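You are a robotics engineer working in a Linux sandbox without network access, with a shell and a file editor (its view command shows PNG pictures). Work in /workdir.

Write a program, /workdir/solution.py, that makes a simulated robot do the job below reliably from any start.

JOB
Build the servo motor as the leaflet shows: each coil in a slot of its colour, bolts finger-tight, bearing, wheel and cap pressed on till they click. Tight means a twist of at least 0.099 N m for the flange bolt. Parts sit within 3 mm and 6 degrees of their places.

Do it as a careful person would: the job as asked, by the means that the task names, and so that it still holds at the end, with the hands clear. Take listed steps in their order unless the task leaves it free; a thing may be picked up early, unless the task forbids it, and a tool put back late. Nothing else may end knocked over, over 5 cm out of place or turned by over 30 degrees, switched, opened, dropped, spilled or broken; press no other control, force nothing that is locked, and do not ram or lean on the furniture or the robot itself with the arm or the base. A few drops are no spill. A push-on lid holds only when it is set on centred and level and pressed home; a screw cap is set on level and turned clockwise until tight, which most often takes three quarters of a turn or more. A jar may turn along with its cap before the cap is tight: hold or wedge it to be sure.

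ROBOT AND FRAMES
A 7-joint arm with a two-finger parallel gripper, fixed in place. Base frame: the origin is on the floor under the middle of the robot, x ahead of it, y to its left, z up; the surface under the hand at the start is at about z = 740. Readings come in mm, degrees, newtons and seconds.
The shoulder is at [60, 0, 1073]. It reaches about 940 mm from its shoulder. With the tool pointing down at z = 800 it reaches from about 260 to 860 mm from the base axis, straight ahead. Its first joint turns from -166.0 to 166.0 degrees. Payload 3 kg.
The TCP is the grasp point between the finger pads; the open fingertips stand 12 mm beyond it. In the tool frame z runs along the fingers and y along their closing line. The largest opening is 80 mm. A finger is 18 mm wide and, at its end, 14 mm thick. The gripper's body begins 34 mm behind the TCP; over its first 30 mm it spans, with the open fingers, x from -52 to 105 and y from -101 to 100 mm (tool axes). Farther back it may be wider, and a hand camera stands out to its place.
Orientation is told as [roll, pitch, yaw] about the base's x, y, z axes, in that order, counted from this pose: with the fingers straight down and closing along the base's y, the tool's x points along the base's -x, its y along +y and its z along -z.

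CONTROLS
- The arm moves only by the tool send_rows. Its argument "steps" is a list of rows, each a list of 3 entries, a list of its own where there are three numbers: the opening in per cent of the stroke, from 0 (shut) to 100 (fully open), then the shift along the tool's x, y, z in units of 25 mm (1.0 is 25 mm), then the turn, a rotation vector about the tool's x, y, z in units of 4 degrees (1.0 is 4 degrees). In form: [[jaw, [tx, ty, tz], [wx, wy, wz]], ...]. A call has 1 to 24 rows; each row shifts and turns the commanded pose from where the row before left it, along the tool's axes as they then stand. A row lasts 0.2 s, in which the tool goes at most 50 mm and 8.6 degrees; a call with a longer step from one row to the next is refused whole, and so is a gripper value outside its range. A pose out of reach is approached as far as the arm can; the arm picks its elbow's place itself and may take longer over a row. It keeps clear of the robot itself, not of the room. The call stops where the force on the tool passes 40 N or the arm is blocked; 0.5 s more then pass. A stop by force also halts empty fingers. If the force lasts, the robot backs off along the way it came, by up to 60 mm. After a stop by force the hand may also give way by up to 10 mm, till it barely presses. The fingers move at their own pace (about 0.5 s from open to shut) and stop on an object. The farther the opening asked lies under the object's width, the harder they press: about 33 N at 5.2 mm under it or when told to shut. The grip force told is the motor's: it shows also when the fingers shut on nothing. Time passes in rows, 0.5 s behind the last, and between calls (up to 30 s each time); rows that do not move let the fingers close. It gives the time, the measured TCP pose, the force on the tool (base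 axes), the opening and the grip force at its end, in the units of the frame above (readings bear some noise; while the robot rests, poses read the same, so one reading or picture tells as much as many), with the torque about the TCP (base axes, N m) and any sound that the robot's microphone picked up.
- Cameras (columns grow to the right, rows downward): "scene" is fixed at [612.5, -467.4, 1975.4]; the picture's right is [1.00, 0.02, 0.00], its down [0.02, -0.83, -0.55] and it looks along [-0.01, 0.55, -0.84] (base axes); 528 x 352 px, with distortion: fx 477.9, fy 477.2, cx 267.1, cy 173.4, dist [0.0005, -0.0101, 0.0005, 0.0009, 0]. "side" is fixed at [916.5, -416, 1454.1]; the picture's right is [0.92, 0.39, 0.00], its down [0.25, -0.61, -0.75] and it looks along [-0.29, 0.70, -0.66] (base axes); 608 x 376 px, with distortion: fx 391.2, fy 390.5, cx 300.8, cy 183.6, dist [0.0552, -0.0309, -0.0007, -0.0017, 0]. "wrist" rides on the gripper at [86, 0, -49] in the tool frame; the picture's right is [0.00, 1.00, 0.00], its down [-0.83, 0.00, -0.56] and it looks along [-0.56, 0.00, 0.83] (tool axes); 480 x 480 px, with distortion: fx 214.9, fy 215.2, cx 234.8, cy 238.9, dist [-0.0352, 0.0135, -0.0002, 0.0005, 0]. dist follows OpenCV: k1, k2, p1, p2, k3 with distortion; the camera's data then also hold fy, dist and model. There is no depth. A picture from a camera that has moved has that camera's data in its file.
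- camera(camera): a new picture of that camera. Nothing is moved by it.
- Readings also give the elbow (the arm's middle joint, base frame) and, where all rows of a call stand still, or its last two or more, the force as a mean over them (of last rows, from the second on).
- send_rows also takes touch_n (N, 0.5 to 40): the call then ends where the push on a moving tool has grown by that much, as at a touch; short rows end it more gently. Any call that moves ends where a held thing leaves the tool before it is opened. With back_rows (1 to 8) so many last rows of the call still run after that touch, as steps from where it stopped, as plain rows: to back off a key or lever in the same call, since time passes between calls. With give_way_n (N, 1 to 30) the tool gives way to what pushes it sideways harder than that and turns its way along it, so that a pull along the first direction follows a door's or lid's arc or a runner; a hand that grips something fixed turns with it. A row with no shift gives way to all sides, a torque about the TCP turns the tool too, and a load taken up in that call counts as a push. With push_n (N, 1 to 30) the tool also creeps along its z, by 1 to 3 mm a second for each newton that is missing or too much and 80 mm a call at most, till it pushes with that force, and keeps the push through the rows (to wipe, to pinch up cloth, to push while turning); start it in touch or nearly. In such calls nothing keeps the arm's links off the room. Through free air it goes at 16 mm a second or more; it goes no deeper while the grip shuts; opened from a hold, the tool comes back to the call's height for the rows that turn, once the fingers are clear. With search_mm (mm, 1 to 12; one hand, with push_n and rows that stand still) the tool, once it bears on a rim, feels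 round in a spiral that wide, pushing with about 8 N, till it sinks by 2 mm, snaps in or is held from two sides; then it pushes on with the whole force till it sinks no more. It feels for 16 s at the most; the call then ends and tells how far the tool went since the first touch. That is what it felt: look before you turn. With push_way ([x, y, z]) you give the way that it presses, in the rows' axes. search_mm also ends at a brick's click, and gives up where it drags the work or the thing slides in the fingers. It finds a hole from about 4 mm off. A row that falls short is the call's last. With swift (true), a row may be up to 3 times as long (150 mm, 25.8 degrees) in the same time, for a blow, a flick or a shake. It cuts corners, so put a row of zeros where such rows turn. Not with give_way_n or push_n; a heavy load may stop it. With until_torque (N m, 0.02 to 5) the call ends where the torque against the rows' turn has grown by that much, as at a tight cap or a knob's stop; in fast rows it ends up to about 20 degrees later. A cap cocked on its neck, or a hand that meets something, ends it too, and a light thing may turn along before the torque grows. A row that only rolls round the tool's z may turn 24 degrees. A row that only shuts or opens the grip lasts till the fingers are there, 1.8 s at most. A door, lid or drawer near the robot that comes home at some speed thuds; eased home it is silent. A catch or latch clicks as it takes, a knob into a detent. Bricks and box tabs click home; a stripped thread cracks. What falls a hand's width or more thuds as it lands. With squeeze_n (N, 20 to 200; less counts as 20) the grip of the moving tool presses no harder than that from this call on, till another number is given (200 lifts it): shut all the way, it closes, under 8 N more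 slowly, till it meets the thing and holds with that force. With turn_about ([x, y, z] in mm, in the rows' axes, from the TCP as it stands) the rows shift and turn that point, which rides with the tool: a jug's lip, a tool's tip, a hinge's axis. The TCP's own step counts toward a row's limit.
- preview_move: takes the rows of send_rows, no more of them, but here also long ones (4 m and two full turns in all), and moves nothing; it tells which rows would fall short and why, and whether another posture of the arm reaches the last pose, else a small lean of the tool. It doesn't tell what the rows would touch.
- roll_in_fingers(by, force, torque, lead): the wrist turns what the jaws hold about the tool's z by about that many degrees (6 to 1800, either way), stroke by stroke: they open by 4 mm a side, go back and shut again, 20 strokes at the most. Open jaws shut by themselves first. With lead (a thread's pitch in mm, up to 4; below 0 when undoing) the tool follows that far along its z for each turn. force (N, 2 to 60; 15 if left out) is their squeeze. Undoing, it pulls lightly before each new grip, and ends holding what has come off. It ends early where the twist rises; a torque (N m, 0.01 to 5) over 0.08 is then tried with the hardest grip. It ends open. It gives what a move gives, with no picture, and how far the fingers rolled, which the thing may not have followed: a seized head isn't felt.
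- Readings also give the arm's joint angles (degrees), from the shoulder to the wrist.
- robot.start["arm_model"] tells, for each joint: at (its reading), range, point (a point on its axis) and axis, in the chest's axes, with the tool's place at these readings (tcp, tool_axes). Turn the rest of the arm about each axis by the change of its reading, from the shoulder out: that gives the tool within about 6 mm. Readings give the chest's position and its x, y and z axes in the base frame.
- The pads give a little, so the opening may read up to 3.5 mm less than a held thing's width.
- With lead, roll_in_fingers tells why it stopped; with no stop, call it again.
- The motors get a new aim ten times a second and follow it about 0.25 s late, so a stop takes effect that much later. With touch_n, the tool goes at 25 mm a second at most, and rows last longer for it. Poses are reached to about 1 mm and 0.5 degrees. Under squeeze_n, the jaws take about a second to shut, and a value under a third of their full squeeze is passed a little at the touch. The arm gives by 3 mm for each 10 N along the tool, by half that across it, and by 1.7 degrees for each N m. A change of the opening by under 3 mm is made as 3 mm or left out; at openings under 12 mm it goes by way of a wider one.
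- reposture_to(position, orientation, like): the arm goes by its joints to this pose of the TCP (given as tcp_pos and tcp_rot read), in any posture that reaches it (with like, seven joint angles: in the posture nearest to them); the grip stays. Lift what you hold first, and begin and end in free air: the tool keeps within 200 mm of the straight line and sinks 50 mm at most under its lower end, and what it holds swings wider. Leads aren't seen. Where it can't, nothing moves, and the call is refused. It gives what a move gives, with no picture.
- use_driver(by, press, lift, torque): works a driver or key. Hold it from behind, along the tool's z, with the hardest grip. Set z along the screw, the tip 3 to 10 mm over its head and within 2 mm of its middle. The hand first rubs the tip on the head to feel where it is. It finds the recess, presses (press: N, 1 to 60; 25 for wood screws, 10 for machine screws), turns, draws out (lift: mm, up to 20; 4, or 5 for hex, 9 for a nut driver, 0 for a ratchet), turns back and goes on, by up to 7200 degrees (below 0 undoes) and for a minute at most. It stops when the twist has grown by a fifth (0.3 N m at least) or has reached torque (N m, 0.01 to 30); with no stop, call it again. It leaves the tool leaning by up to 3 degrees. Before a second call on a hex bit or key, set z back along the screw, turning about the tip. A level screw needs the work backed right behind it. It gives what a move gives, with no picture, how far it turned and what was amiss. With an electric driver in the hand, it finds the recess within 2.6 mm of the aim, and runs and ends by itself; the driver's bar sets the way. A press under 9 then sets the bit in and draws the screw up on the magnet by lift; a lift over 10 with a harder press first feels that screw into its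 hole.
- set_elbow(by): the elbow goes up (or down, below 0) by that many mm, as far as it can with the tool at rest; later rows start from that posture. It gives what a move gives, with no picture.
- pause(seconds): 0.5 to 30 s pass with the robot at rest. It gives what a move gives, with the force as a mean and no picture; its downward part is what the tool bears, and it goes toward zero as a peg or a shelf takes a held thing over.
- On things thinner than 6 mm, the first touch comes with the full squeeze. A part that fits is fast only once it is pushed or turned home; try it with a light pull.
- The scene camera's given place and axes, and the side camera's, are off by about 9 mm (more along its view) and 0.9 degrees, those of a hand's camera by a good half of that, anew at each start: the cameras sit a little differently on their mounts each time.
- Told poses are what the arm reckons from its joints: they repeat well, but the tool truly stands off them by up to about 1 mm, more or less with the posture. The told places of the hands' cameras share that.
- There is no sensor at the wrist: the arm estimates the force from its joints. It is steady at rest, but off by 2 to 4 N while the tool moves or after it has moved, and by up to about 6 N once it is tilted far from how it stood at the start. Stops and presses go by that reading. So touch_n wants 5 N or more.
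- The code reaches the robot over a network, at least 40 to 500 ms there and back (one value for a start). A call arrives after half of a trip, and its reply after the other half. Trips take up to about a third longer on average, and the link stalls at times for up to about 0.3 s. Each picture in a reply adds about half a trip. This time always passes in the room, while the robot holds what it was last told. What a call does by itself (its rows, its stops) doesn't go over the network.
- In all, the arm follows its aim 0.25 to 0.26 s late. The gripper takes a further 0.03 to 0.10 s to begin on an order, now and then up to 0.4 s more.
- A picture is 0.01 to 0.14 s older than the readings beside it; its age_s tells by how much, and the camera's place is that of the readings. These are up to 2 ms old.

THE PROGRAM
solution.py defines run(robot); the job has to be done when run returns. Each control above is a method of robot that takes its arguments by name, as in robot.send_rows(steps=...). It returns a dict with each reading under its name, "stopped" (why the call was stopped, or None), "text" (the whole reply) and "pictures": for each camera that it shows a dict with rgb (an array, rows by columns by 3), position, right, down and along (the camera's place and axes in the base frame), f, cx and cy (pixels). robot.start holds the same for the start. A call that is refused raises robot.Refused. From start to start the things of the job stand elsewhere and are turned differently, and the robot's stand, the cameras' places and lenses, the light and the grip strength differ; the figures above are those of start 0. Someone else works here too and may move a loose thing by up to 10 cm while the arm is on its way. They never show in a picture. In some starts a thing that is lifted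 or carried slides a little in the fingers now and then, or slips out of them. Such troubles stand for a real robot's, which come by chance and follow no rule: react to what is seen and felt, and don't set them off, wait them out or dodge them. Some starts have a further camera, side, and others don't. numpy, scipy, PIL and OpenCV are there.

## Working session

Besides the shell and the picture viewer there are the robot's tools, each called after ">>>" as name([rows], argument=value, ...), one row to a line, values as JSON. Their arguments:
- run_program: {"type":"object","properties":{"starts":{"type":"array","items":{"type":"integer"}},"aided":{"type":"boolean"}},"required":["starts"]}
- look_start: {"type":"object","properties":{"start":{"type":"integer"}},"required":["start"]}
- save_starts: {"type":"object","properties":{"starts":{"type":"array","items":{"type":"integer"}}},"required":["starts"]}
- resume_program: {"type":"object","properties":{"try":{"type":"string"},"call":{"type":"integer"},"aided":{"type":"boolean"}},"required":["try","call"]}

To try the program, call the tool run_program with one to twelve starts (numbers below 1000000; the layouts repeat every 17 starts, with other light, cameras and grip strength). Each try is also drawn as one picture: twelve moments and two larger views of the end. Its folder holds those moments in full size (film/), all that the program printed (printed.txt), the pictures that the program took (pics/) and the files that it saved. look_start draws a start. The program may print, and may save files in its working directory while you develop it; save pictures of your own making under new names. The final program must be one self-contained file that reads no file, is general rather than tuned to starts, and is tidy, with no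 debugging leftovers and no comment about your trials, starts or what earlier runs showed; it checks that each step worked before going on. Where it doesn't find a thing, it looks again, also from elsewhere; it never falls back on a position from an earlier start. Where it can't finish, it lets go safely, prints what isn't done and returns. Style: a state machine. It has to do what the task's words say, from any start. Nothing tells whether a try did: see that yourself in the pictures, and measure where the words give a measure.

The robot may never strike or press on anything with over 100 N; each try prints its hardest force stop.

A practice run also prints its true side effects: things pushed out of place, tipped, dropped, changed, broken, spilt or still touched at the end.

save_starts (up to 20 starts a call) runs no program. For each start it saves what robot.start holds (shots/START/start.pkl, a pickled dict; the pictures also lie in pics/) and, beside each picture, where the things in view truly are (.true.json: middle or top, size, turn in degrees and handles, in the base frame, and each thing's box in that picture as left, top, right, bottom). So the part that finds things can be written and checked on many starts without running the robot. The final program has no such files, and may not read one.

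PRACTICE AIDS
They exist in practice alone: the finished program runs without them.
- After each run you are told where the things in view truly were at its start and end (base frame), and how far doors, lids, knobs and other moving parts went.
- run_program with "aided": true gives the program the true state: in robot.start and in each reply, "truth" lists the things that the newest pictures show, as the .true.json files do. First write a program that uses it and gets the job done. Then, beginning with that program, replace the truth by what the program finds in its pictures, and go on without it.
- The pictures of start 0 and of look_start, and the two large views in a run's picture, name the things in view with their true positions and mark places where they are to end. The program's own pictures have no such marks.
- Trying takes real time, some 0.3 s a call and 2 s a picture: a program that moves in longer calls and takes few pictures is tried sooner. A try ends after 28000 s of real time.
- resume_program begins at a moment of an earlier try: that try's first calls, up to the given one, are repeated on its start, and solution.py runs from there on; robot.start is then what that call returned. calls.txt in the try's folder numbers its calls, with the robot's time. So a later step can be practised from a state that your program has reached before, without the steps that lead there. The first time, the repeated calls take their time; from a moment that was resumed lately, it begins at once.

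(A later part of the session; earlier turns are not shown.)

```bash
cd /workdir && sed -n 1020,1420p lib.py
```

```text
    def stack(self, views, around):
        """The views laid over each other above the whole bench, or else around a place and from its level up."""
        if around is not None:
            return Stack(views, self.things(), shift(around), (440, 440))
        middle, sides, angle = cv2.minAreaRect(self.outline.corners[:, :2].astype(np.float32))
        return Stack(views, self.things(), shift(*middle, TABLE) @ turn(Z, angle), np.add(sides, 80))

    def supports(self, *but):
        return self.things(self.the(LEAFLET), *but)

    def seeds(self, stack, model):
        """Places on the bench over which the model's middle might be."""
        loose = np.max([stack.level(k)[..., LOOSE] for k in (1, 4) + (27,) * (model is ROTOR)], 0) > 110
        colour = next((c for c in COLOUR_NAMES if c in model.colours), None)
        if colour is not None:
            loose = np.max([stack.level(k)[..., colour] for k in (2, 6, 11, 15, 18)], 0) > 100
        within = 24 if colour is not None else 30 if model is RING else 6
        places = stack.places(cv2.distanceTransform(np.uint8(~loose), cv2.DIST_L2, 3) * CELL < within)
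        places = places[::2 if model.radius > 100 else 1]
        places = places[self.margin(places) > (-150 if model is LEAFLET else 0)]
        places = places[length(places - self.base) < (RANGE + 150 if model is LEAFLET else REACH)]
        places = places[gaps(places + 10 * Z, [thing for thing in self.fixed if thing.model is LEAFLET], 9.0) > 3]
        places = self.ground(places, self.supports(*self.loose)) if len(places) else places
        return places[abs(places[:, 2] - stack.frame[2, 3] - 7.5) < 8.5]

    def is_borne(self, thing):
        """Whether a thing has something under it."""
        points = carry(thing.pose, thing.model.shell[::3])
        return (points - self.ground(points, self.supports(thing)))[:, 2].min() < 5

    def candidates(self, stack, views, model, count):
        """Poses of the model that the stack suggests, on the mat or on something, fitted to the views and rated."""
        seeds, others, out = self.seeds(stack, model), self.things(), []
        raised = seeds[:, 2] > stack.frame[2, 3] + 1
        grounds = [seeds[~raised]] + [seeds[raised]] * (model not in FIXTURES or model is POST)
        for (tier, ups), some in itertools.product(enumerate(RESTS[model]), grounds):
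            found = stack.search(model, ups, some[::3 if ups is ANYHOW else 1]) if len(some) else []
            for thing in itertools.islice((thing for thing in found if overlap(thing, others) < 0.3), count):
                seen = best_views(thing, views, others)
                doubt = (3, 3, 2, 10, 10, 10) if tier else (3, 3, 0.01 if model in FIXTURES else 1, 0.01, 0.01, 10)
                grope(thing, seen[:4], others, doubt)
                fit(thing, seen, others, doubt)
                thing.score = (rate(thing, seen, others) or 0) * (0.93 if tier else 1)
                if model is LEAFLET:
                    thing.score *= ramp(stack.share(MAT, carry(thing.pose, BEFORE_LEAFLET)), 0.2, 0.7)
                if model is BOLT and thing.score > 0.6 * PLAUSIBLE:
                    thing.score += 0.15 * stack.share(MAT, carry(levelled(thing), AROUND_BOLT)) ** 2
                    thing.score -= 0.7 * max(rate(Thing(model, thing.pose @ shift(along * Z)), seen, others) or 0
                                             for along in (-60, 60))
                thing.score -= 0.1 * sum(model is other.model and length(thing.middle - other.middle) < 15
                                         for other in self.mistakes)
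                out += [thing] * int(model in FIXTURES or self.is_borne(thing))
        return sorted(out, key=lambda thing: -thing.score)

    def find(self, stack, views, model, wanted):
        """Adds up to so many things of a model to the bench, and tells how many."""
        found = 0
        for thing in self.candidates(stack, views, model, 4 + 2 * wanted):
            if found < wanted and thing.score > 0.9 * PLAUSIBLE and overlap(thing, self.things()) < 0.12:
                found += 1
                (self.fixed if model in FIXTURES else self.loose).append(thing)
                if model not in FIXTURES and model is not BOLT:
                    self.confirm(thing, best_views(thing, views, self.things(thing)))
        return found

    def find_fixtures(self, views):
        """Begins afresh, with the things that stay where they are."""
        self.fixed, self.loose = [], []
        self.trace_outline(views)
        stack = self.stack(views, None)
        for model, count in FIXTURES.items():
            self.find(stack, views, model, count)

    def rested(self, thing, eye):
        """The nearest pose in which a thing would rest by itself, on the same line of sight."""
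        at, ground = levelled(thing), self.ground(thing.middle[None], self.supports(*self.loose))[0, 2]
        up = max(RESTS[thing.model][0], key=lambda up: at[2, :3] @ up)
        level = shift(thing.middle) @ upright(at[:3, :3] @ up) @ shift(-thing.middle) @ at
        drop, sight = carry(level, thing.model.shell)[:, 2].min() - ground, unit(eye - thing.middle)
        return shift(-drop * sight / max(sight[2], 0.5)) @ level

    def leans(self, thing):
        move, spin = difference(levelled(thing), self.rested(thing, thing.middle + Z))
        return length(spin) > 3 or abs(move[2]) > 3

    def confirm(self, thing, views):
        """Fits a loose thing to new views, at rest and freely, and tells how well they bear it out.

        It is not likely to reach into other things, nor to lean where there is nothing to lean on.
        """
        others, model = self.things(thing), thing.model

        def trial(start, doubt, worth):
            out = Thing(model, start)
            grope(out, views, others, doubt)
            fit(out, views, others, doubt)
            out.score, points = rate(out, views, others), carry(out.pose, model.shell)
            room = gaps(points, others, 9.0).min()
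            worth *= 1 - 0.5 * ramp(-min(room, points[:, 2].min() - TABLE), 1.5, 4.5)
            return worth * (out.score or 0) * (0.7 if room > 6 and self.leans(out) else 1), out

        def at_rest(guess):
            return trial(self.rested(guess, views[-1].eye), (4, 4, 0.1, 0.1, 0.1, 8), 1.15)

        def best():
            return max(trials, key=lambda pair: pair[0])[1]

        def turned(start, axis, angle):
            return start @ shift(model.middle) @ turn(axis, angle) @ shift(-model.middle)

        if not views:
            return None
        flips = [] if thing.tilt < 8 or model in (RING, BEARING, WHEEL) else [X, Y, Z] if model.period else [X]
        starts = [thing.pose] + [turned(thing.pose, axis, 180) for axis in flips]
        trials = [trial(start, (3, 3, 3, 7, 7, 8), 0.96 if i else 1.0) for i, start in enumerate(starts)]
        trials += [at_rest(thing), at_rest(best())]
        if self.leans(best()) or (best().score or 0) < 1.5 * PLAUSIBLE:
            trials += [trial(turned(start, axis, 14), (4, 4, 4, 9, 9, 12), 0.95)
                       for start in starts for axis in (X, Y, -X, -Y)]
            trials += [at_rest(best())]
        if (best().score or 0) > 0.8 * PLAUSIBLE:
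            thing.pose, thing.score = best().pose, best().score
            if model is CAP and is_reversed(thing, views):
                thing.pose = turned(thing.pose, X, 180)
        return best().score

    def take_stock(self, views, wanted, around=None):
        """Strikes the loose things that the views do not bear out, and looks in them for all that are missing."""
        for thing in list(self.loose):
            close = [view for view in best_views(thing, views, self.things(thing), 4)
                     if length(view.eye - thing.middle) < 420]
            if len(close) > 1 and (self.confirm(thing, close) or 1) < 0.7 * PLAUSIBLE:
                self.loose.remove(thing)
        for group in ([REAR, CAP, RING, ROTOR, *COILS.values()], [BEARING, WHEEL, BOLT]):
            found = True
            while found:
                missing = wanted - Counter(thing.model for thing in self.loose)
                models = [model for model in group if missing[model]]
                stack = self.stack(views, around) if models else None
                found = sum(self.find(stack, views, model, missing[model]) for model in models)

    def openness(self, places, thing, leeway):
        """How good places on the bench are for a thing: with room all round, and within a leeway of easy reach."""
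        low, high = (gaps(places + level * Z, self.things(thing), 110.0) for level in (2, 45))
        off, margin = abs(length(places - self.base) - 530), np.minimum(self.margin(places), 220)
        return np.min([low, high, margin], 0) + 0.4 * high + 0.15 * (margin - off) - np.maximum(off - leeway, 0)

    def free_spots(self, thing, count=3):
        """Open places of bare mat, not far from a thing."""
        worth, spots = self.openness(self.bare, thing, 110) - 0.04 * length(self.bare - thing.middle), []
        for _ in range(count):
            spots.append(self.bare[worth.argmax()])
            worth[length(self.bare - spots[-1]) < 70] = -np.inf
        return np.array(spots)


def read_slots(housing, views, others):
    """The directions of the nine slots in the housing's axes, and their colours, from the marks on its rim."""
    angles = np.arange(360)
    points = carry(housing.pose, 56 * heading(angles) + 91.3 * Z)
    total, weight = np.zeros((360, 3)), np.full((360, 1), 1e-12)
    for view in views:
        pixels, depth = view.project(points)
        worth = (view.sees(points, [housing, *others]) / depth ** 3)[:, None]
        total, weight = total + worth * sample(view.features()[0], pixels)[:, :3], weight + worth
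    marks = ndimage.uniform_filter1d(total / weight, 13, 0, mode='wrap')
    slots = max((angles[phase::40] for phase in range(0, 40, 10)), key=lambda slots: marks[slots].max(1).sum())
    _, shares = linear_sum_assignment(np.repeat(marks[slots], 3, 1), maximize=True)
    return list(zip(slots, shares // 3))


# -------------------------------------------------------------------------------------------------- ways to hold things

Grip = namedtuple('Grip', 'pose width cost final')
"""The tool's pose in a model's axes and the width between the pads. A final grip will do for fitting the part."""


def dip(tilt):
    """How far the fingers of a tilted tool reach below its grasp point."""
    return FINGERTIP * abs(np.cos(np.radians(tilt))) + 9 * abs(np.sin(np.radians(tilt)))


def pinch(frame, width, tilt, x, z, cost, final=False, flips=(0,)):
    """Grips that close along a frame's y. They come down its z, or from its x side by so much tilt."""
    return [Grip(frame @ shift(x, 0, z) @ turn(Y, tilt) @ DOWN @ turn(Z, flip), width, cost, final) for flip in flips]


def top_grips(width, level, frames=(np.eye(4),), limit=45, cost=0.0):
    """Grips from above whose fingertips end at a level."""
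    return [grip for frame in frames for tilt in (0, 10, -10, 20, -20, 30, -30, 40, -40, 50, -50)
            for grip in pinch(frame, width, tilt, 0, level + dip(tilt), cost + (tilt / 15) ** 2, abs(tilt) <= limit)]


def side_grips(width, levels, tilts, beyond, frames=(np.eye(4),), cost=0.0, final=False):
    """Grips from the side whose fingertips reach so far beyond the frame's z axis."""
    return [grip for frame in frames for level in levels for tilt in tilts for i, depth in enumerate(beyond)
            for grip in pinch(frame, width, tilt, dip(90 - tilt) - depth, level, cost + 2 * i, final, (0, 180))]


def coil_grips():
    """A coil is fitted by its flanges from above. One that lies is taken aslant, so that it can be stood up."""
    radial, across = [turn(Z, 90), turn(Z, -90)], [shift(6, 0, 0), shift(6, 0, 0) @ turn(Z, 180)]
    lengthwise = [shift(2, 0, 29) @ turn(X, side) @ turn(Y, spin) for side in (90, -90) for spin in (0, 180)]
    return (top_grips(21, 46, radial, limit=20) + top_grips(21, 49, radial, limit=0, cost=4)
            + side_grips(21, (48, 32), (44, 48, 61, 75, 90, 115, 145, 180), (6, 2, -1), radial, cost=8)
            + top_grips(30, 44, across, limit=-1, cost=16)
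            + side_grips(30, (48, 36), (35, 46, 62, 90, 130), (8,), across, cost=18)
            + side_grips(61, (0,), (45, 60, 90, 120, 135), (6,), lengthwise, cost=22))


def bolt_grips():
    """Best is the shank held aslant, with the fingers just clear of the flange and of the bench."""
    lying = inverse(resting(BOLT, (1, 0, 0.08))) @ turn(Z, np.array([90, -90]))
    out = (side_grips(8, (34, 24), (75, 90, 110, 130), (4, 2.5, 1), cost=7)
           + side_grips(15, (54,), (35, 45, 65, 90, 115), (5, 3, 1), cost=14)
           + side_grips(15, (54,), (65, 90, 115), (-1, -2.5), cost=30)
           + top_grips(57, 1.3, lying, limit=-1, cost=9))
    for tilt in (40, 47, 55, 63):
        sine, cosine = np.sin(np.radians(tilt)), np.cos(np.radians(tilt))
        for cost, depth in enumerate((5, 3.5, 2)):
            x = dip(90 - tilt) - depth
            level = 45.5 - (9 + (7 - x) * cosine) / sine
            out += pinch(np.eye(4), 8, tilt, x, level, 2 * cost + ((tilt - 47) / 12) ** 2, True, (0, 180))
    return out


@functools.lru_cache(maxsize=None)
def grips_for(model):
    if model in COILS.values():
        grips = coil_grips()
    else:
        grips = {RING: top_grips(13.5, 5, [shift(0, 33.75, 0), shift(0, -33.75, 0)], limit=30),
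                 ROTOR: top_grips(12, 110) + side_grips(50, (62, 68), (45, 52, 60, 75, 90), (9,), cost=8)
                 + side_grips(50, (62, 55), (110, 130, 145), (9, 4), cost=12),
                 BEARING: top_grips(32, 2.5), WHEEL: top_grips(28, 2.5), BOLT: bolt_grips(),
                 REAR: top_grips(44, 40, turn(Z, np.arange(0, 90, 15))),
                 CAP: top_grips(52, 12) + side_grips(52, (27,), (35, 55), (14.5,), cost=9)
                 + side_grips(52, (8,), (125, 145), (14.5,), cost=9)
                 + side_grips(52, (20,), (70, 90, 110, 180), (9,), cost=12)}[model]
    return [grip for grip in grips if model.distance(carry(grip.pose, PALM_POINTS)).min() > 3]


HEAD_GRIP = Grip(shift(0, 0, 62) @ DOWN, 14, 0, True)


def skews_for(model, final):
    """By how much the hand may lean across its pads and twist about the upright, for them to set the thing straight."""
    if model in COILS.values():
        return grid((0, 6, -6, 12, -12), (0,)) if final else grid((0, 9, -9, 17, -17), (0, 15, -15))
    if model is BOLT:
        return grid((0,), (0, 15, -15) + (() if final else (30, -30, 45, -45)))
    return np.zeros((1, 2))


# ----------------------------------------------------------------------------------------------------------- planning

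STEEPEST = 64.0
STAND_OFF = 75.0
TRAVEL_GAP = 25.0
ROLLS = np.array([0, 9, -9, 18, -18])
BRINK = 90.0
STROKE_RANGES = np.array([(-20, 380), (40, 150), (-32, 32), (10, 45), (1.5, 14), (-20, 380), (0, 48)])
"""A raking stroke's direction and length, how far aside, behind and above the fingers begin, their yaw and tilt."""
Stop = namedtuple('Stop', 'pose joints opening cost')
"""A pose of the tool, a posture that reaches it, the opening that fits in there, and how awkward it is."""
Plan = namedtuple('Plan', 'grip pick goal place cost')


def squared(hold, grip):
    """A thing's pose in the tool once the pads have centred it and laid it flat against them."""
    grasp = hold @ grip.pose
    lean = np.cross(grasp[:3, 1], Y)
    about = grasp[:3, 3]
    return shift(about * [1, 0, 1]) @ turn(unit(lean), angle_between(grasp[:3, 1], Y)) @ shift(-about) @ hold


class Planner:
    """Finds grips, viewpoints and ways for the arm that keep clear of the things on the bench."""

    def __init__(self, kinematics):
        self.kinematics, self.dead_ends, self.uses = kinematics, [], Counter()
        self.lots = np.random.default_rng(0)

    def link_gaps(self, joints, things):
        tools, points, axes = self.kinematics.forward(joints)
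        forearm = points[:, 4:5] + FOREARM_BALLS[:, :2] @ axes[:, 4:6]
        balls = np.concatenate([carry(tools, WRIST_BALLS[:, :3]), forearm], 1)
        distances = np.minimum(gaps(balls, things, 110.0), balls[..., 2] - TABLE)
        return (distances - np.r_[WRIST_BALLS[:, 3], FOREARM_BALLS[:, 2]]).min(1)

    @staticmethod
    def crowding(poses, openings, things, spare):
        """How tight it is around the hand; endless where it has not even so much room to spare."""
        fingers, out = carry(poses, finger_points(openings)), np.full(len(poses), np.inf)
        finger_gap = gaps(fingers, things, 12.0 + spare).min(1) - spare
        free = (finger_gap > 0.6) & (fingers[..., 2].min(1) > TABLE + 0.9 + spare)
        palm = carry(poses[free], PALM_POINTS)
        palm_gap = np.minimum(gaps(palm, things, 25.0 + spare), palm[..., 2] - TABLE).min(1) - spare
        out[free] = np.where(palm_gap > 3, 6 * np.exp(-finger_gap[free] / 2.5) + 12 * np.exp(-palm_gap / 6), np.inf)
        return out

    def appraise(self, poses, openings, things, spare=0.0, corridor=True):
        """How awkward poses of the tool are, with their ways in and out, and postures for them."""
        kinematics, openings = self.kinematics, np.broadcast_to(openings, len(poses))
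        slant, joints = angle_between(poses[:, :3, 2], -Z), np.zeros((len(poses), 7))
        cost = np.where(slant < STEEPEST - 10 * min(spare, 0), (slant / 30) ** 2, np.inf)
        ways = [poses] + [poses @ shift(0, 0, -back) for back in (25, 55) * corridor]
        for i, way in enumerate(ways + [shift(30 * Z) @ poses] * corridor):
            left = np.flatnonzero(np.isfinite(cost))
            for some in np.array_split(left, len(left) // 200 + 1):
                cost[some] += self.crowding(way[some], openings[some], things, spare) * (0.2 if i else 1)
        left = np.flatnonzero(np.isfinite(cost))
        if len(left):
            joints[left], reached = kinematics.solve(poses[left])
            slack, swivel = kinematics.slack(joints[left]), abs(joints[left, 2])
            for way in [poses @ shift(0, 0, -STAND_OFF), shift(60 * Z) @ poses] * corridor:
                raised, also = kinematics.solve(way[left], joints[left], settle=False, rounds=8)
                reached, slack = reached & also, np.minimum(slack, kinematics.slack(raised))
                swivel = np.maximum(swivel, abs(raised[:, 2]))
            room = np.minimum(self.link_gaps(joints[left], things) - spare, 40)
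            strain = 6 * np.exp(-slack / 8) + 8 * np.exp(-np.maximum(room, 0) / 10) + kinematics.stretch(joints[left])
            strain += (swivel / 20) ** 2
            strain += sum(40 * ramp(abs(joints[left] - end).max(1), 35, 10) for end in self.dead_ends)
            cost[left] += np.where(reached & (slack > 4) & (room > 5) & np.isfinite(strain), strain, np.inf)
        return cost, joints

    def picks(self, thing, grips, things, skews):
        """For each grip, the best way to come at a thing with it."""
        lying = thing.model.period == 0 and 8 < thing.tilt < 172
        turns = turn(Z, ROLLS[:1 if thing.model is BOLT else None]) if lying else turns_of(thing.model)
        tools = levelled(thing) @ turns[:, None] @ np.array([grip.pose for grip in grips])
        lean, twist = skews.T.reshape(2, -1, 1, 1, 1)
        tools = nudge(tools, 0, lean * unit(np.cross(tools[..., :3, 1], Z)) + twist * Z)
        tools, skew = tools.reshape(-1, len(grips), 4, 4), np.repeat(abs(skews).sum(1), len(turns))[:, None]
        widths = [grip.width for grip in grips] / np.cos(np.radians(skew)) + 18 * np.tan(np.radians(skew))
        best = [Stop(None, None, 0, np.inf)] * len(grips)
        for extra, play in ((0, 16), (1.5, 10), (4, 6)):
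            extras = np.where(widths + play < 83, extra + 0.4 * skew, np.inf)
            tried, joints = extras < [stop.cost for stop in best], np.zeros((*widths.shape, 7))
            cost = np.where(tried, extras, np.inf)
            more, joints[tried] = self.appraise(tools[tried], (widths + play)[tried], things)
            cost[tried] += more
            for j, i in enumerate(cost.argmin(0)):
                if cost[i, j] < best[j].cost:
                    best[j] = Stop(tools[i, j], joints[i, j], widths[i, j] + play, cost[i, j])
        return best

    def effort(self, thing, things):
        """How awkward it is to pick a thing up at all."""
        grips = grips_for(thing.model)
        picks = self.picks(thing, grips, things, skews_for(thing.model, False))
        return min(grip.cost + pick.cost for grip, pick in zip(grips, picks))

    def places(self, grip, goals, extras, things, near=None):
        """The best of the goals to bring a thing to that is held with a grip, and the way to stand there.

        Once the arm is under way, near a given posture, it makes do with a little less room.
        """
        opening = min(grip.width + 6, 80)
        cost, joints = self.appraise(goals @ grip.pose, opening, things, 0.0 if near is None else -0.8)
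        cost += extras + (0 if near is None else length(joints - near) / 40)
        i = cost.argmin()
        return goals[i], Stop(goals[i] @ grip.pose, joints[i], opening, cost[i])

    def plan(self, thing, goals, extras, things, final):
        """The best way to take a thing to one of the goals, or None. Grips much used in this step come last."""
        grips = [grip._replace(cost=grip.cost + 4 * max(self.uses[round(grip.width)] - 1, 0) * (not final))
                 for grip in grips_for(thing.model) if grip.final or not final]
        picks = self.picks(thing, grips, things, skews_for(thing.model, final))
        best = Plan(None, None, None, None, np.inf)
        for grip, pick in sorted(zip(grips, picks), key=lambda pair: pair[0].cost + pair[1].cost):
            if grip.cost + pick.cost < best.cost:
                goal, place = self.places(grip, goals, extras, things)
                if grip.cost + pick.cost + place.cost < best.cost:
                    best = Plan(grip, pick, goal, place, grip.cost + pick.cost + place.cost)
        return best if best.grip else None

    @staticmethod
    def way_out(tool, opening, thing, things):
        """How to draw a held thing sideways before it is lifted, so that it does not catch under anything."""
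        ways = np.r_[np.zeros((1, 3)), 30 * heading(np.arange(0, 360, 20))]
        points = np.r_[carry(thing.pose, thing.model.shell[::4]), carry(tool, finger_points(opening)[::3]),
                       carry(tool, PALM_POINTS)]
        rises = spread(4, 60, 7)[:, None] * Z
        room = gaps(points + (ways[:, None] + rises)[:, :, None], things, 8.0).min((1, 2))
        return ways[room.argmax() if room[0] < min(-1, room.max() - 2) else 0]

    def cramp(self, poses, things):
        """By how much the shut hand and its arm lack room and reach."""
        joints, reached = self.kinematics.solve(poses, rounds=20)
        palm = carry(poses, PALM_POINTS[::2])
        spare = [gaps(carry(poses, FINGER_POINTS), things, 2.0).min(1) - 1.5,
                 (np.minimum(gaps(palm, things, 8.0), palm[..., 2] - TABLE).min(1) - 7) / 2,
                 (self.link_gaps(joints, things) - 12) / 3, (self.kinematics.slack(joints) - 10) / 3,
                 (joints[:, 3] - 50) / 3, -5.0 * ~reached]
        return np.maximum(np.negative(spare), 0).sum(0)

    def strokes(self, draws, thing, bench, least):
        """The tool's first poses and the ways for strokes given by their measures, their cost, and what they lack."""
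        (angle, stroke, aside, back, level, yaw, tilt), things = draws.T, bench.things(thing)
```

```bash
cd /workdir && sed -n 1420,1615p lib.py; echo ......; sed -n 1880,1925p lib.py
```

```text
        (angle, stroke, aside, back, level, yaw, tilt), things = draws.T, bench.things(thing)
        shell, ahead = carry(thing.pose, thing.model.shell[::8]), heading(angle)
        place, ways = thing.middle * [1, 1, 0] + TABLE * Z, stroke[:, None] * ahead
        tips = np.c_[-back, aside, shell[:, 2].min() - TABLE + level + 9 * np.sin(np.radians(tilt))]
        tools = shift(place) @ turn(Z, angle) @ shift(tips) @ turn(Z, yaw) @ turn(Y, tilt) @ shift(FINGERTIP * Z) @ DOWN
        gain = bench.openness(place + ways, thing, 200) - bench.openness(place[None], thing, 200)
        swept = shell + (ways[:, None] * spread(0, 1, 0.1)[:, None])[:, :, None]
        snag = np.maximum(min(gaps(shell, things, 5.0).min(), 0) - gaps(swept, things, 5.0).min((1, 2)), 0)
        bite = -np.min([thing.distance(carry(shift(along * ahead) @ tools, FINGER_POINTS[::3]), 20.0).min(1)
                        for along in (5, 9, 13, 17)], 0)
        spare = [(gain - least) / 5, 2.5 - snag, bite - 1.5, (bench.margin(place + ways) - BRINK) / 5]
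        cost = 0.2 * abs(aside) + 0.02 * stroke + (tilt / 30) ** 2 + 3 * snag - 0.25 * gain - 3 * np.minimum(bite, 4)
        return tools, ways, cost, np.maximum(np.negative(spare), 0).sum(0)

    def rake(self, thing, bench, least):
        """A stop for the shut fingers behind a thing, and the way to draw it from there into the open; or None.

        The stroke has to gain at least so much in openness. It is found by lots, drawn ever nearer to the best.
        """
        things, (low, high) = bench.things(thing), STROKE_RANGES.T
        draws = self.lots.uniform(low, high, (1500, len(low)))
        for scatter in 0.1 * 0.8 ** np.arange(12):
            tools, ways, cost, lack = self.strokes(draws, thing, bench, least)
            some = np.argsort(lack, kind='stable')[:300]
            draws, tools, ways, cost, lack = (each[some] for each in (draws, tools, ways, cost, lack))
            lack += self.cramp(tools, [thing, *things]) + self.cramp(tools @ shift(0, 0, -40), [thing, *things]) / 2
            lack += sum(self.cramp(shift(share * ways) @ tools, things) for share in (0.3, 0.65, 1)) / 2
            best = np.argsort(cost + 15 * lack)[:30]
            near = np.repeat(draws[best], 7, 0) + scatter * self.lots.normal(0, high - low, (210, len(low)))
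            draws = np.r_[draws[best], np.clip(near, low, high)]
        tools, ways, cost, lack = self.strokes(draws[:30], thing, bench, least)
        for share in (1, 0.8, 0.6, 0.4, 0.2, 0):
            first = share == 0
            more, joints = self.appraise(shift(share * ways) @ tools, 0, things + [thing] * first, corridor=first)
            cost += np.where(lack < 0.5, more / 4, np.inf)
        i = cost.argmin()
        return (Stop(tools[i], joints[i], 0, cost[i]), ways[i]) if np.isfinite(cost[i]) else None

    def viewpoint(self, points, things, screens, near, distance, eyes):
        """A stop from which the camera sees the points, near a posture but not near the given eyes; or None."""
        middle, choices = points.mean(0), grid(np.arange(0, 360, 30), (-30, -12, 8), (distance, distance + 60))
        cameras = (shift(middle) @ turn(Z, choices[:, 0]) @ turn(Y, choices[:, 1]) @ DOWN
                   @ pose(CAMERA_MOUNT[:3, :3], -choices[:, 2:] * CAMERA_MOUNT[:3, 2]))
        poses = cameras @ inverse(CAMERA_MOUNT)
        cost, joints = self.appraise(poses, 80, things, spare=22.0, corridor=False)
        cost += length(joints - near) / 40 + (choices[:, 2] - distance) / 20
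        for i in np.flatnonzero(np.isfinite(cost)):
            eye = cameras[i, :3, 3]
            hidden = np.any([thing.cast(eye, unit(points - eye)) < length(points - eye) - 1 for thing in screens], 0)
            cost[i] += 20 * hidden.mean() + sum(12 * ramp(angle_between(eye - middle, other - middle), 42, 15)
                                                for other in eyes)
        i = cost.argmin()
        return Stop(poses[i], joints[i], 80, cost[i]) if np.isfinite(cost[i]) else None

    def course(self, corners, start, end):
        """Postures and poses, a row apart, on the way by the joints through the corners from one pose to another."""
        steps = np.linspace(0, len(corners) - 1, 120)
        joints = np.transpose([np.interp(steps, np.arange(len(corners)), joint) for joint in np.transpose(corners)])
        poses, share = self.kinematics.forward(joints)[0], steps[:, None] / steps[-1]
        first, last = np.concatenate(difference(poses[0], start)), np.concatenate(difference(poses[-1], end))
        poses = nudge(poses, *np.split(first + share * (last - first), 2, 1))
        move, spin = difference(poses[:-1], poses[1:])
        effort = np.r_[0, np.cumsum(np.maximum(length(move) / 44, length(spin) / 7.0) + 1e-6)]
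        marks = np.interp(np.linspace(0, effort[-1], int(effort[-1]) + 2), effort, np.arange(len(effort)))
        before = np.minimum(marks.astype(int), len(move) - 1)
        rest = (marks - before)[:, None]
        return joints[before], nudge(poses[before], rest * move[before], rest * spin[before])

    def raised(self, joints, height):
        tool = self.kinematics.forward(joints[None])[0]
        out = (tool[0, :3, 3] - self.kinematics.shoulder) * [1, 1, 0]
        goal = shift(height * (Z - 0.5 * unit(out) * ramp(length(out), 550, 750))) @ tool
        return self.kinematics.solve(goal, joints, settle=False, rounds=10)[0][0]

    def route(self, joints, start, stop, opening, load, things):
        """The lowest way to a stop that keeps the hand and its load clear of everything."""
        points = np.concatenate([finger_points(opening)[::3], PALM_POINTS[::2], load])
        best, heights = (-np.inf, None), grid(*[(0, 50, 110, 180, 260)] * 2)
        for up, down in heights[np.argsort(heights.sum(1), kind='stable')]:
            corners = [self.raised(end, height) for end, height in ((joints, up), (stop.joints, down)) if height]
            postures, poses = self.course([joints, *corners, stop.joints], start, stop.pose)
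            swept = carry(np.concatenate([poses, nudge(poses[:-1], *np.divide(difference(poses[:-1], poses[1:]), 2))]),
                          points)
            room = np.minimum(gaps(swept, things, 30.0), swept[..., 2] - TABLE - 45).min(1)
            room[:len(poses)] = np.minimum(room[:len(poses)], self.link_gaps(postures, things))
            wanted = np.min([room[end] - 1 + 0.2 * length(swept - swept[end]).min(1) for end in (0, len(poses) - 1)], 0)
            margin = (room - np.minimum(wanted, TRAVEL_GAP)).min()
            best = max(best, (margin, (postures, poses)), key=lambda option: option[0])
            if margin >= 0:
                break
        return best[1]


# ------------------------------------------------------------------------------------------------------------ the arm

class Arm:
    """The robot's controls, in terms of poses."""

    def __init__(self, robot):
        self.robot, self.mount, self.jaw, self.clicked = robot, CAMERA_MOUNT, 100.0, False
        self.read(robot.start)

    def read(self, reply, asked=None):
        """Takes in a reply. Rows go on from the motors' aim, which is reckoned from poses asked for and measured."""
        axes = Rotation.from_euler('xyz', reply['tcp_rot'], degrees=True).as_matrix()
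        self.pose = pose(axes, reply['tcp_pos']) @ DOWN
        self.joints, self.force = np.array(reply['joint angles']), np.array(reply['contact_force'])
        self.opening, self.stopped = reply['grip_width'], reply.get('stopped') or ''
        self.clicked |= any(sound in str(reply.get('heard')) for sound in ('snap', 'click'))
        if asked is None or self.stopped or not self.is_at(asked, 1.6):
            self.aim, self.samples = self.pose, 1
        else:
            self.samples = min(self.samples + 1, 4)
            self.aim = nudge(asked, *np.divide(difference(asked, self.pose), self.samples))

    def row(self, step=np.eye(4)):
        return [float(self.jaw), (step[:3, 3] / 25).tolist(), (rotation_vector(step[:3, :3]) / 4).tolist()]

    def follow(self, poses, **options):
        """Goes through the poses, and tells whether the tool got to the last."""
        for i in range(0, len(poses), 23):
            some = poses[i:i + 23]
            rows = [self.row(step) for step in inverse(np.concatenate([self.aim[None], some[:-1]])) @ some]
            self.read(self.robot.send_rows(steps=rows + [self.row()], **options), some[-1])
            if self.stopped or not self.is_at(some[-1]):
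                return False
        return True

    def move(self, goal, step=30.0):
        return self.follow(line(self.pose, goal, step, 6.0))

    def creep(self, goal, touch=8.0, gentle=12.0):
        """Goes straight to the goal, over the last stretch very slowly, unless it touches something."""
        whole = max(length(difference(self.pose, goal)[0]), 1e-3)
        near = nudge(self.pose, *np.multiply(difference(self.pose, goal), max(0.0, 1 - gentle / whole)))
        return self.follow(np.concatenate([line(self.pose, near, 12.0, 4.0), line(near, goal, 2.5)]), touch_n=touch)

    def is_at(self, goal, within=4.0):
        move, spin = difference(self.pose, goal)
        return length(move) < within and length(spin) < within

    def open_to(self, opening):
        self.jaw = min(opening / 0.8, 100.0)
        self.read(self.robot.send_rows(steps=[self.row()]), self.aim)

    def press(self, force, search=None):
        options = {'search_mm': search} if search else {}
        self.read(self.robot.send_rows(steps=[self.row()] * 8, push_n=force, push_way=(-self.pose[2, :3]).tolist(),
                                       **options))

    def unload(self, rest):
        """Rises till the tool bears on nothing harder than it did at rest."""
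        for _ in range(4):
            push = self.force[2] - rest[2]
            if push > 3.5:
                self.move(shift(0.3 * push * Z) @ self.aim)

    def reposture(self, goal, joints):
        angles = Rotation.from_matrix((goal @ DOWN)[:3, :3]).as_euler('xyz', degrees=True)
        try:
            self.read(self.robot.reposture_to(position=goal[:3, 3].tolist(), orientation=angles.tolist(),
                                              like=joints.tolist()))
        except self.robot.Refused:
            pass

    def roll(self, angle, torque, lead):
        """Turns what is between the fingers, and tells how far they rolled."""
        reply = self.robot.roll_in_fingers(by=angle, force=40, torque=torque, lead=lead)
        self.read(reply)
        self.jaw = self.opening / 0.8
        return reply['fingers rolled']

    def look(self):
        view = View(self.robot.camera(camera='wrist')['pictures']['wrist'], self.pose, self.opening)
        view.mount(self.mount)
        return view


# ------------------------------------------------------------------------------------------------------------ the job

Step = namedtuple('Step', 'model level entry push clicks')
"""A part's foot is at 'level' over the bench when it is home, and clear of the motor at 'entry'."""
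STEPS = ([Step(COILS[colour], 52, 116, 10, False) for colour in (RED, YELLOW, BLUE) for _ in range(3)]
         + [Step(RING, 108, 117, 8, False), Step(ROTOR, 16, 125, 10, False), Step(BEARING, 126, 160, 30, True),
            Step(REAR, 91.5, 160, 12, False)] + [Step(BOLT, 91, 133, 8, False)] * 4
         + [Step(WHEEL, 148, 161, 26, True), Step(CAP, 128.5, 160, 28, True)])
GUIDES = {BEARING: ROTOR, REAR: ROTOR, BOLT: REAR, WHEEL: REAR, CAP: REAR}
"""What a part is lined up with, where that is not the housing."""
SLOT_RADIUS, MOTOR_LEVELS = 37.7, (126, 108, 48)
BOLT_TORQUES, BOLT_LEAD, BOLT_HOME = (0.2, 0.2, 0.2, 0.2, 0.14, 0.14), 1.25, 82.5
PATIENCE, AWKWARD = 24, 21.0
SET_DOWN = {BOLT: [[(1, 0, 0.08), (-1, 0, 0.08)]], ROTOR: [[X, -X]], CAP: [[Z], [X, -X]],
            **{coil: [[Z], [X, (0.33, 1, 0), (0.33, -1, 0)], [(-0.3, 1, 0), (-0.3, -1, 0)], [-X]]
               for coil in COILS.values()}}
"""Which directions of a part are best brought to point up when it is put down, and which will do after that."""
Target = namedtuple('Target', 'goals extras entry push home')
......
        self.look_for(self.steps[0].model, clue, self.attempts % 3 == 0)
        return self.choose

    def dismiss(self):
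        """Notes that what was taken for a part may well be something else."""
        self.bench.mistakes.append(self.part)
        return self.lose

    def lose(self):
        """Notes that the part is not where it was thought to be."""
        self.bench.loose.remove(self.part)
        self.clue, self.part, self.hold = self.part.middle, None, None
        return self.search

    def inspect(self):
        """Takes a close look at the part."""
        self.views = self.look_at_thing(self.part, 1 if self.part.tilt < 8 else 2)
        if (self.bench.confirm(self.part, self.views) or 0) < 0.8 * PLAUSIBLE:
            return self.dismiss
        return self.prepare

    def prepare(self):
        """Plans to take the part to the motor, or else to where it can be gripped better, or to clear its way."""
        part, others, wanted = self.part, self.others(), self.part.model is self.steps[0].model
        unsure = part.model is BOLT and self.bench.leans(part) and self.attempts < PATIENCE / 3
        self.plan = None
        for target in [self.home()] * int(wanted and not unsure) + list(self.resting_places()):
            plan = self.planner.plan(part, *target[:2], others, target.home)
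            if plan and (not self.plan or plan.cost - plan.place.cost + 8 < self.plan.cost - self.plan.place.cost):
                self.plan, self.target = plan, target
            if plan and (not target.home or plan.pick.cost < 0.7 * AWKWARD):
                break
        effort = self.plan and max(self.plan.pick.cost + 6 * self.misses[part.model], self.plan.grip.cost - 5)
        if (not self.plan or (effort > AWKWARD and self.attempts % 3)) and part.middle[2] < TABLE + 29.5:
            self.stroke = self.planner.rake(part, self.bench, -20 if self.failures[part] and not self.plan else 10)
            if self.stroke:
                return self.rake
        if self.plan:
            return self.approach
        self.failures[part] += 1
        neighbours = [thing for thing in self.bench.loose if thing.model is not part.model
                      and length(thing.middle - part.middle) < thing.model.radius + 100]
        if self.failures[part] % 3 == 0:
            return self.dismiss
        if wanted and neighbours and self.failures[part] > 1:
            self.part = min(neighbours, key=lambda it: length(it.middle - part.middle) + 99 * self.failures[it])
```

```bash
cd /workdir && cat src/z_dev.py; cat fake.py; cat build.sh; free -m; cat /sys/fs/cgroup/memory.max /sys/fs/cgroup/memory.swap.max 2>/dev/null; nproc; env | grep -i "thread\|malloc\|PYTHON"
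```

```text
# ---- development logging
import pickle,time,traceback,resource
np.set_printoptions(suppress=True,linewidth=250,precision=1)
LOG=open('log.txt','w');DATA=dict(pics=[],states=[]);T0=time.time()
def log(*a): print(*a,file=LOG,flush=True)
class Spy:
    def __init__(s,r): s.r=r;s.start=r.start;s.Refused=r.Refused;s.t=0;s.n=0;s.job=None
    def __getattr__(s,name):
        def call(**k):
            s.n+=1
            try: d=getattr(s.r,name)(**k)
            except s.r.Refused as e: log('   REFUSED',name,e);raise
            s.t=d.get('time') or s.t;J=s.job
            if name=='camera':
                p=dict(d['pictures']['wrist']);p['rgb']=cv2.imencode('.png',np.ascontiguousarray(p['rgb']))[1];p.update(tool=J.arm.pose,w=J.arm.opening,state=len(DATA['states'])-1,truth=d.get('truth'),hold=J.hold)
                DATA['pics'].append(p);e=''
                if J.part is not None and d.get('truth'):
                    c=[x for x in d['truth'] if J.part.model.name in x['name']];m=J.part.middle if J.hold is None else carry(J.arm.pose@J.hold,J.part.model.middle[None])[0]
                    if c: x=min(c,key=lambda x:length(m-x['centre']));e=f"true {x['centre']} yaw{x['yaw']} tilt{x['tilt']}"
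                log('   pic',len(DATA['pics'])-1,e)
            else:
                extra=[l for l in d['text'].split('\n') if 'joints allow' not in l and not l.startswith(('time','tcp_','contact_f','moment','grip_w','grasp_f','joint a','elbow','chest','stops so','mean f'))]
                o={a:b for a,b in k.items() if a not in('steps','push_way','position','orientation','like')}
                log(f"   #{s.n} t{s.t:.0f} {name[:4]}{len(k.get('steps',[])) or ''}",o or '',np.array(d['tcp_pos']),'F',np.array(d['contact_force']),'w',d['grip_width'],*([np.array(d['joint angles']).astype(int)] if name[0]=='r' and name[1]=='e' or len(k.get('steps',[]))>12 else []),*([np.array(k['like']).astype(int)] if 'like' in k else []),' | '.join(extra)[:500 if name[:4]=='roll' else 200])
                if name[:4]=='roll' and not DATA.get('r'): DATA['r']=1;log('   keys',{a:b for a,b in d.items() if a not in('text','truth')})
                if name[:4]=='roll' and 'fingers rolled' not in d: import re;log('   NOKEY');d['fingers rolled']=float(re.search('fingers rolled: ([-0-9.]+)',d['text'])[1])
            return d
        return call
def spy_state(name):
    f=getattr(Job,name)
    def g(s):
        p=s.part
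        DATA['states'].append(dict(name=name,mount=s.arm.mount,slots=s.slots,steps=len(s.steps),hold=s.hold,part=p and (p.model.name,p.pose),**{k:[(t.model.name,t.pose,t.score) for t in getattr(s.bench,k)] for k in('fixed','loose','fitted')}))
        log(f'{name.upper()} [{len(DATA["states"])-1}]',*((p.model.name,p.middle,f'yaw{bearing_of(p.pose[:3,0]):.1f} tilt{p.tilt:.1f} s{p.score or 0:.2f}') if p else ()),f'real{time.time()-T0:.0f} cpu{time.process_time():.0f}')
        try: r=f(s)
        except Trouble: log('  TROUBLE',traceback.format_exc().strip().split('\n')[-4:-2]);raise
        except (ValueError,IndexError): log('  BUG',traceback.format_exc());print('BUG',traceback.format_exc()[-300:]);raise
        if name in('study','search'): log('  ',*(f'{t.model.name}{t.middle.round()}t{t.tilt:.0f}s{t.score:.2f}' for t in s.bench.loose+s.bench.fixed[:1]),s.slots[:3] if name=='study' else '')
        if name=='prepare' and s.plan: P=s.plan;log(f'   plan home={s.target.home} w{P.grip.width} grip{P.grip.cost:.1f} pick{P.pick.cost:.1f}/{angle_between(P.pick.pose[:3,2],-Z):.0f} open{P.pick.opening:.0f} place{P.place.cost:.1f}/{angle_between(P.place.pose[:3,2],-Z):.0f}',P.goal[:3,3])
        if name=='carry' and r.__name__=='insert': log('   goal',s.plan.goal[:3,3],'sight',s.sight)
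        if name=='check' and p: log('   checked',DATA.get('fit'),f'tilt{p.tilt:.1f} yaw{bearing_of(p.pose[:3,0]):.1f} s{p.score or 0:.2f}')
        return r
    g.__name__=name;setattr(Job,name,g)
for n in 'survey study choose search lose dismiss inspect prepare rake approach grasp carry put_back insert release check push_home accept tighten recover finish'.split(): spy_state(n)
def _m(s,view,f=Job.measure_in_hand):
    b=s.part.pose=s.arm.pose@s.hold;r=f(s,view);R=s.arm.pose[:3,:3];c=shift(s.part.model.middle);m,w=difference(b@c,s.part.pose@c)
    log('   inhand',m@R,w@R,f's{r:.2f}',s.part.middle,f'tilt{s.part.tilt:.1f}');return r
Job.measure_in_hand=_m
def _c(s,t,v,f=Bench.confirm):
    a=t.middle;r=f(s,t,v)
    if len(v)<4: log('   confirm',t.model.name,t.middle-a,f'tilt{t.tilt:.0f}',r and round(r,2))
    return r
Bench.confirm=_c
def _r(t,v,o,f=rate):
    DATA['fit']=(t.middle,round(float(t.tilt),1));return f(t,v,o)
rate=_r
import fcntl,ctypes,gc
def heavy(name):
    f=getattr(Bench,name)
    def g(s,*a,**k):
        while True:
            for i in range(2):
                h=open(f'/tmp/slot{i}','a')
                try: fcntl.flock(h,fcntl.LOCK_EX|fcntl.LOCK_NB)
                except OSError: h.close();continue
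                try: return f(s,*a,**k)
                finally: View.features.cache_clear();gc.collect();ctypes.CDLL('libc.so.6').malloc_trim(0);h.close()
            View.features.cache_clear();ctypes.CDLL('libc.so.6').malloc_trim(0);import select;select.select([],[],[],2)
    setattr(Bench,name,g)
heavy('take_stock');heavy('find_fixtures')
def skip(J):
    f=Job.finish
    def finish(s):
        if s.slots and s.attempts>PATIENCE and (s.steps or s.loose_bolts) and DATA.setdefault('skips',0)<2 and not (s.steps and s.steps[0].model in (ROTOR,REAR)):
            DATA['skips']+=1;log('SKIP');(s.loose_bolts if s.loose_bolts and not s.wanted()[BOLT] else s.steps).pop(0);s.attempts=0;return s.choose
        return f(s)
    Job.finish=finish
def run(robot):
    S=Spy(robot)
    if RESUME: D=pickle.load(open(f'/workdir/runs/{RESUME[0]}/log.pkl','rb'));S.start={**D['start'],**{k:v for k,v in robot.start.items() if k!='pictures'}}
    J=S.job=Job(S)
    if RESUME: restore(J,D,RESUME[1])
    DEV(J)
    try: J.run()
    except Exception: log(traceback.format_exc());print(traceback.format_exc()[-600:])
    log('END t',S.t,'mem',resource.getrusage(0).ru_maxrss//1000,'cpu',time.process_time())
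    DATA['start']=S.start;pickle.dump(DATA,open('log.pkl','wb'))
def restore(J,D,k):
    M={m.name:m for m in [HOUSING,LEAFLET,TRAY,RACK,POST,STAND,REAR,CAP,RING,ROTOR,BEARING,WHEEL,BOLT,*COILS.values()]};S=D['states'][k];V=[]
    for p in D['pics']:
        if p['state']==0: DATA['pics'].append(p);p=dict(p,rgb=cv2.imdecode(p['rgb'],1));V.append(View(p,p['tool'],p['w']));V[-1].mount(S['mount'])
    J.bench.trace_outline(V);J.arm.mount=S['mount'];J.slots=S['slots'];J.steps=J.steps[-S['steps']:];J.arm.jaw=min(100,J.arm.opening/.8);J.sweeps=1
    for n in('fixed','loose','fitted'): setattr(J.bench,n,[Thing(M[m],p,score=c) for m,p,c in S[n]])
    J.loose_bolts=[t for t in J.bench.fitted if t.model is BOLT and t.pose[2,3]>TABLE+88]
    DATA['states'].append(S);J.survey=J.choose
def only(J,n):
    f=Job.choose;left=len(J.steps)-n
    Job.choose=lambda s: f(s) if len(s.steps)>left else None
RESUME=None
def DEV(J): pass
"kinematic stand-in for the robot, to shake out plain errors; pictures are not real"
import sys,os;sys.path.insert(0,'/workdir');os.makedirs('/tmp/fk',exist_ok=True);os.chdir('/tmp/fk')
exec(open('/workdir/solution.py').read())
s=int(sys.argv[1]);L=pickle.load(open(f'/workdir/runs/009_start{s}/log.pkl','rb'))
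MODELS={m.name:m for m in [HOUSING,LEAFLET,TRAY,RACK,POST,STAND,REAR,CAP,RING,ROTOR,BEARING,WHEEL,BOLT,*COILS.values()]}
class Fake:
    Refused=KeyError
    def __init__(s):
        s.start=L['start'];s.K=Kinematics(s.start);s.q=np.array(s.start['joint angles']);s.T=pose(DOWN[:3,:3],s.start['tcp_pos']);s.t=0;s.w=80;s.worst=0
    def reply(s,text=''): return dict(tcp_pos=s.T[:3,3].tolist(),tcp_rot=Rotation.from_matrix((s.T@DOWN)[:3,:3]).as_euler('xyz',degrees=True),contact_force=[0,0,0],grip_width=s.w,stopped=text if 'twist' in text else None,heard='snap' if 'snap' in text else None,text=text,time=s.t,**{'joint angles':s.q})
    def send_rows(s,steps,**k):
        assert len(steps)<=24
        for j,m,w in steps:
            assert length(np.array(m))<=2 and length(np.array(w))*4<=8.6 and 0<=j<=100,(j,m,w)
            s.T=s.T@pose(rotation(np.array(w)*4),np.array(m)*25);q,ok=s.K.solve(s.T[None],s.q,False);s.q=q[0];s.t+=.2
            if not ok[0]: log('   SHORT',s.q)
            s.w=j*.8 if j else (JOB.plan.grip.width-.7 if JOB.part else 13)
        s.t+=.7;return s.reply('heard: snap' if 'push_n' in k else '')
    def reposture_to(s,position,orientation,like):
        q=s.K.solve(s.T[None],like,False)[0][0];P=s.K.forward(s.q+np.linspace(0,1,9)[:,None]*(q-s.q))[0];log('   REPO',abs(q-s.q).max().round(),'dev',length(P[:,:3,3]-P[0,:3,3]).max().round());s.q=q;s.t+=2;return s.reply()
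    def roll_in_fingers(s,**k): return {**s.reply('twist'),'fingers rolled':1500}
    def camera(s,camera): return dict(pictures=dict(wrist=L['views'][3]))
def survey(J):
    B=J.bench;V=[View(p,p['tool'],p['w']) for p in L['views']]
    for v in V: v.mount(CAMERA_MOUNT)
    J.sweep();B.trace_outline(V)
    for n,p,c in pickle.load(open(f'/tmp/w{s}.pkl','rb')): t=Thing(MODELS[n],p,score=c);(B.fixed if t.model in (HOUSING,LEAFLET,TRAY,RACK,POST,STAND) else B.loose).append(t)
    H=B.the(HOUSING);H.pose=shift(*H.pose[:2,3],TABLE)@turn(Z,bearing_of(H.pose[:3,0]));J.slots=read_slots(H,V[-5:],[]);J.look_at(carry(H.pose, 56 * heading(spread(0, 360, 20)) + 96 * Z), [H], 200, 5);return J.choose
Job.survey=survey;_fit=fit;fit=lambda *a,**k:np.ones(6);grope=lambda *a,**k:None;rate=lambda *a:.5
def DEV(J):
    global JOB;JOB=J
run(Fake())
cd /workdir; cat src/[a-y]_*.py > lib.py; cat lib.py src/z_dev.py > solution.py; [ -n "$1" ] && echo "$1" >> solution.py; true
               total        used        free      shared  buff/cache   available
Mem:            3984         333        3681          13         187        3651
Swap:              0           0           0
2
PYTHONDONTWRITEBYTECODE=1
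```

```bash
cd /workdir && cat od.py; ls -la runs/022_start144 | head -20; ps aux --sort=-rss | head -8 | cut -c1-200
```

```text
"offline helpers for the real modules"
import sys,time,pickle,json,os; sys.path.insert(0,'/workdir')
from lib import *
from dev import sheet
np.set_printoptions(suppress=True,linewidth=200,precision=2)
def survey(s,run='009'):
    L=pickle.load(open(f'/workdir/runs/{run}_start{s}/log.pkl','rb'))
    V=[View(p,p['tool'],p['w']) for p in L['views']]
    for v,p in zip(V,L['views']): v.tag=p['tag'];v.mount(CAMERA_MOUNT)
    f=f'/workdir/runs/{run}_start{s}/cal.pkl'
    if not os.path.exists(f): pickle.dump(calibrate(V),open(f,'wb'))
    M,P=pickle.load(open(f,'rb'))
    for v in V: v.mount(M)
    T={}
    for p in L['views']:
        for t in p['truth'] or []: T[(t['name'],tuple(np.round(np.array(t['centre'])/3)))]=t
    return V,M,P,list(T.values()),L['start']
def ortho(V,c,z,half,st,yaw=0,g=10):
    a,b=np.meshgrid(np.arange(-half,half,st),np.arange(half,-half,-st))
    P=np.array([c[0],c[1],TABLE+z])+a[...,None]*heading(yaw)+b[...,None]*heading(yaw+90);S=0;W=1e-9
    for v in V:
        u,d=v.project(P);w=sample(v.clear,u)*(d>20)*(np.maximum(v.eye[2]-P[...,2],0)/length(v.eye-P)**2)**4;w=w*1e10
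        S=S+w[...,None]*cv2.remap(v.rgb,u.astype(np.float32),None,cv2.INTER_CUBIC);W=W+w
    from meas import grid as gr
    return gr((S/W[...,None]).astype(np.uint8)[:,:,::-1].copy(),half,st,g)
def draw(v,things,c=None,rad=50,size=400,others=()):
    if c is None: s=size/480;M=np.array([[s,0,0],[0,s,0.]])
    else:
        u,d=v.project(np.array(c,float));s=size/2/(215*rad/length(c-v.eye));M=np.array([[s,0,size/2-s*u[0]],[0,s,size/2-s*u[1]]])
    im=cv2.warpAffine(np.ascontiguousarray((v.rgb*(.6+.4*v.clear[...,None])).astype(np.uint8)[:,:,::-1]),M,(size,size),flags=cv2.INTER_CUBIC)
    for t in things:
        p,_,o=t.model.contours(carry(inverse(t.pose),v.eye[None])[0]);ok=v.sees(carry(t.pose,p+.3*o),[t,*others])
        for u in v.project(carry(t.pose,p[ok]))[0]@M[:,:2].T+M[:,2]:
            if abs(u).max()<2000: cv2.circle(im,(int(u[0]*16),int(u[1]*16)),12 if c is not None else 2,(255,0,255),-1,cv2.LINE_AA,4)
    return np.ascontiguousarray(im[::-1,::-1])
NAMES={'red coil':'red coil','yellow coil':'yellow coil','blue coil':'blue coil','rotor':'servo rotor','busbar ring':'busbar ring','rear housing':'rear housing','bearing':'sealed bearing','bolt':'flange bolt'}
def terr(t,T):
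    c=[x for x in T if x['name']==NAMES.get(t.model.name)]
    if not c: return None,None
    x=min(c,key=lambda x:length(t.middle-x['centre']));return t.middle-x['centre'],x
import lib
MODELS={m.name:m for m in [HOUSING,LEAFLET,TRAY,RACK,POST,STAND,REAR,CAP,RING,ROTOR,BEARING,WHEEL,BOLT,*COILS.values()]}
def world(s): return [Thing(MODELS[n],p,score=c) for n,p,c in pickle.load(open(f'/tmp/w{s}.pkl','rb'))]
def oldviews(run='003_start0',f='ba.pkl'):
    V=[]
    for p in pickle.load(open(f'/workdir/runs/{run}/{f}','rb')):
        v=View(p,p['R'] is not None and pose(p['R'],p['tcp']),p.get('w',80));cam=v.camera;v.mount(inverse(v.tool)@cam);v.tag=p['tag'];V.append(v)
    return V
def lying(m,c,az,tilt=95):
    R=turn(Z,az+180)@turn(Y,180-tilt);return shift(np.array(c,float))@R@shift(-m.middle)
class Run:
    def __init__(s,name):
        s.D=pickle.load(open(f'/workdir/runs/{name}/log.pkl','rb'));s.S=s.D['states'];s.P=s.D['pics'];s.start=s.D['start']
    def view(s,i,mount=None):
        p=dict(s.P[i]);p['rgb']=cv2.imdecode(p['rgb'],1);v=View(p,p['tool'],p['w']);v.mount(s.S[-1]['mount'] if mount is None else mount);v.i=i;return v
    def views(s,*states,mount=None): return [s.view(i,mount) for i,p in enumerate(s.P) if p['state'] in states]
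    def bench(s,k):
        B=Bench(np.array([60,0,TABLE]))
        for n in ('fixed','loose','fitted'): setattr(B,n,[Thing(MODELS[m],p,score=c) for m,p,c in s.S[k][n]])
        return B
    def part(s,k,B=None):
        m,p=s.S[k]['part']
        if B is None: return Thing(MODELS[m],p)
        t=min((t for t in B.things() if t.model.name==m),key=lambda t:length(t.pose[:3,3]-p[:3,3]));return t
total 62708
drwxr-xr-x  4 agent agent     4096 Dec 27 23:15 .
drwxr-xr-x 87 agent agent     4096 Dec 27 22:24 ..
-rw-r--r--  1 agent agent    16487 Jan  1  1970 calls.txt
drwxr-xr-x  2 agent agent     4096 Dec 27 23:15 film
-rw-r--r--  1 agent agent  1606266 Jan  1  1970 film.png
-rw-r--r--  1 agent agent 62321368 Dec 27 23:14 log.pkl
-rw-r--r--  1 agent agent    87431 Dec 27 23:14 log.txt
drwxr-xr-x  2 agent agent    20480 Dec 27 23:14 pics
-rw-r--r--  1 agent agent       20 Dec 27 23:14 printed.txt
-rw-r--r--  1 agent agent   124687 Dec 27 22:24 solution.py
USER       PID %CPU %MEM    VSZ   RSS TTY      STAT START   TIME COMMAND
root         1  0.4  0.3  67744 14736 ?        S<Ll 09:42   3:54 /process_api --firecracker-init --addr 0.0.0.0:2024 --max-ws-buffer-size 32768 --block-local-connections --log-vsock-port 5002 --contro
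agent    12468  0.0  0.1   7112  4232 ?        R    23:22   0:00 ps aux --sort=-rss
agent      445  0.0  0.0   6168  3464 ?        Ss   09:42   0:01 bash /dev/fd/3
agent    12462  0.0  0.0   6168  3396 ?        S    23:22   0:00 bash /dev/fd/3
agent    12469  0.0  0.0   7696  3328 ?        S    23:22   0:00 head -8
agent    12470  0.0  0.0   7696  3296 ?        S    23:22   0:00 cut -c1-200
```

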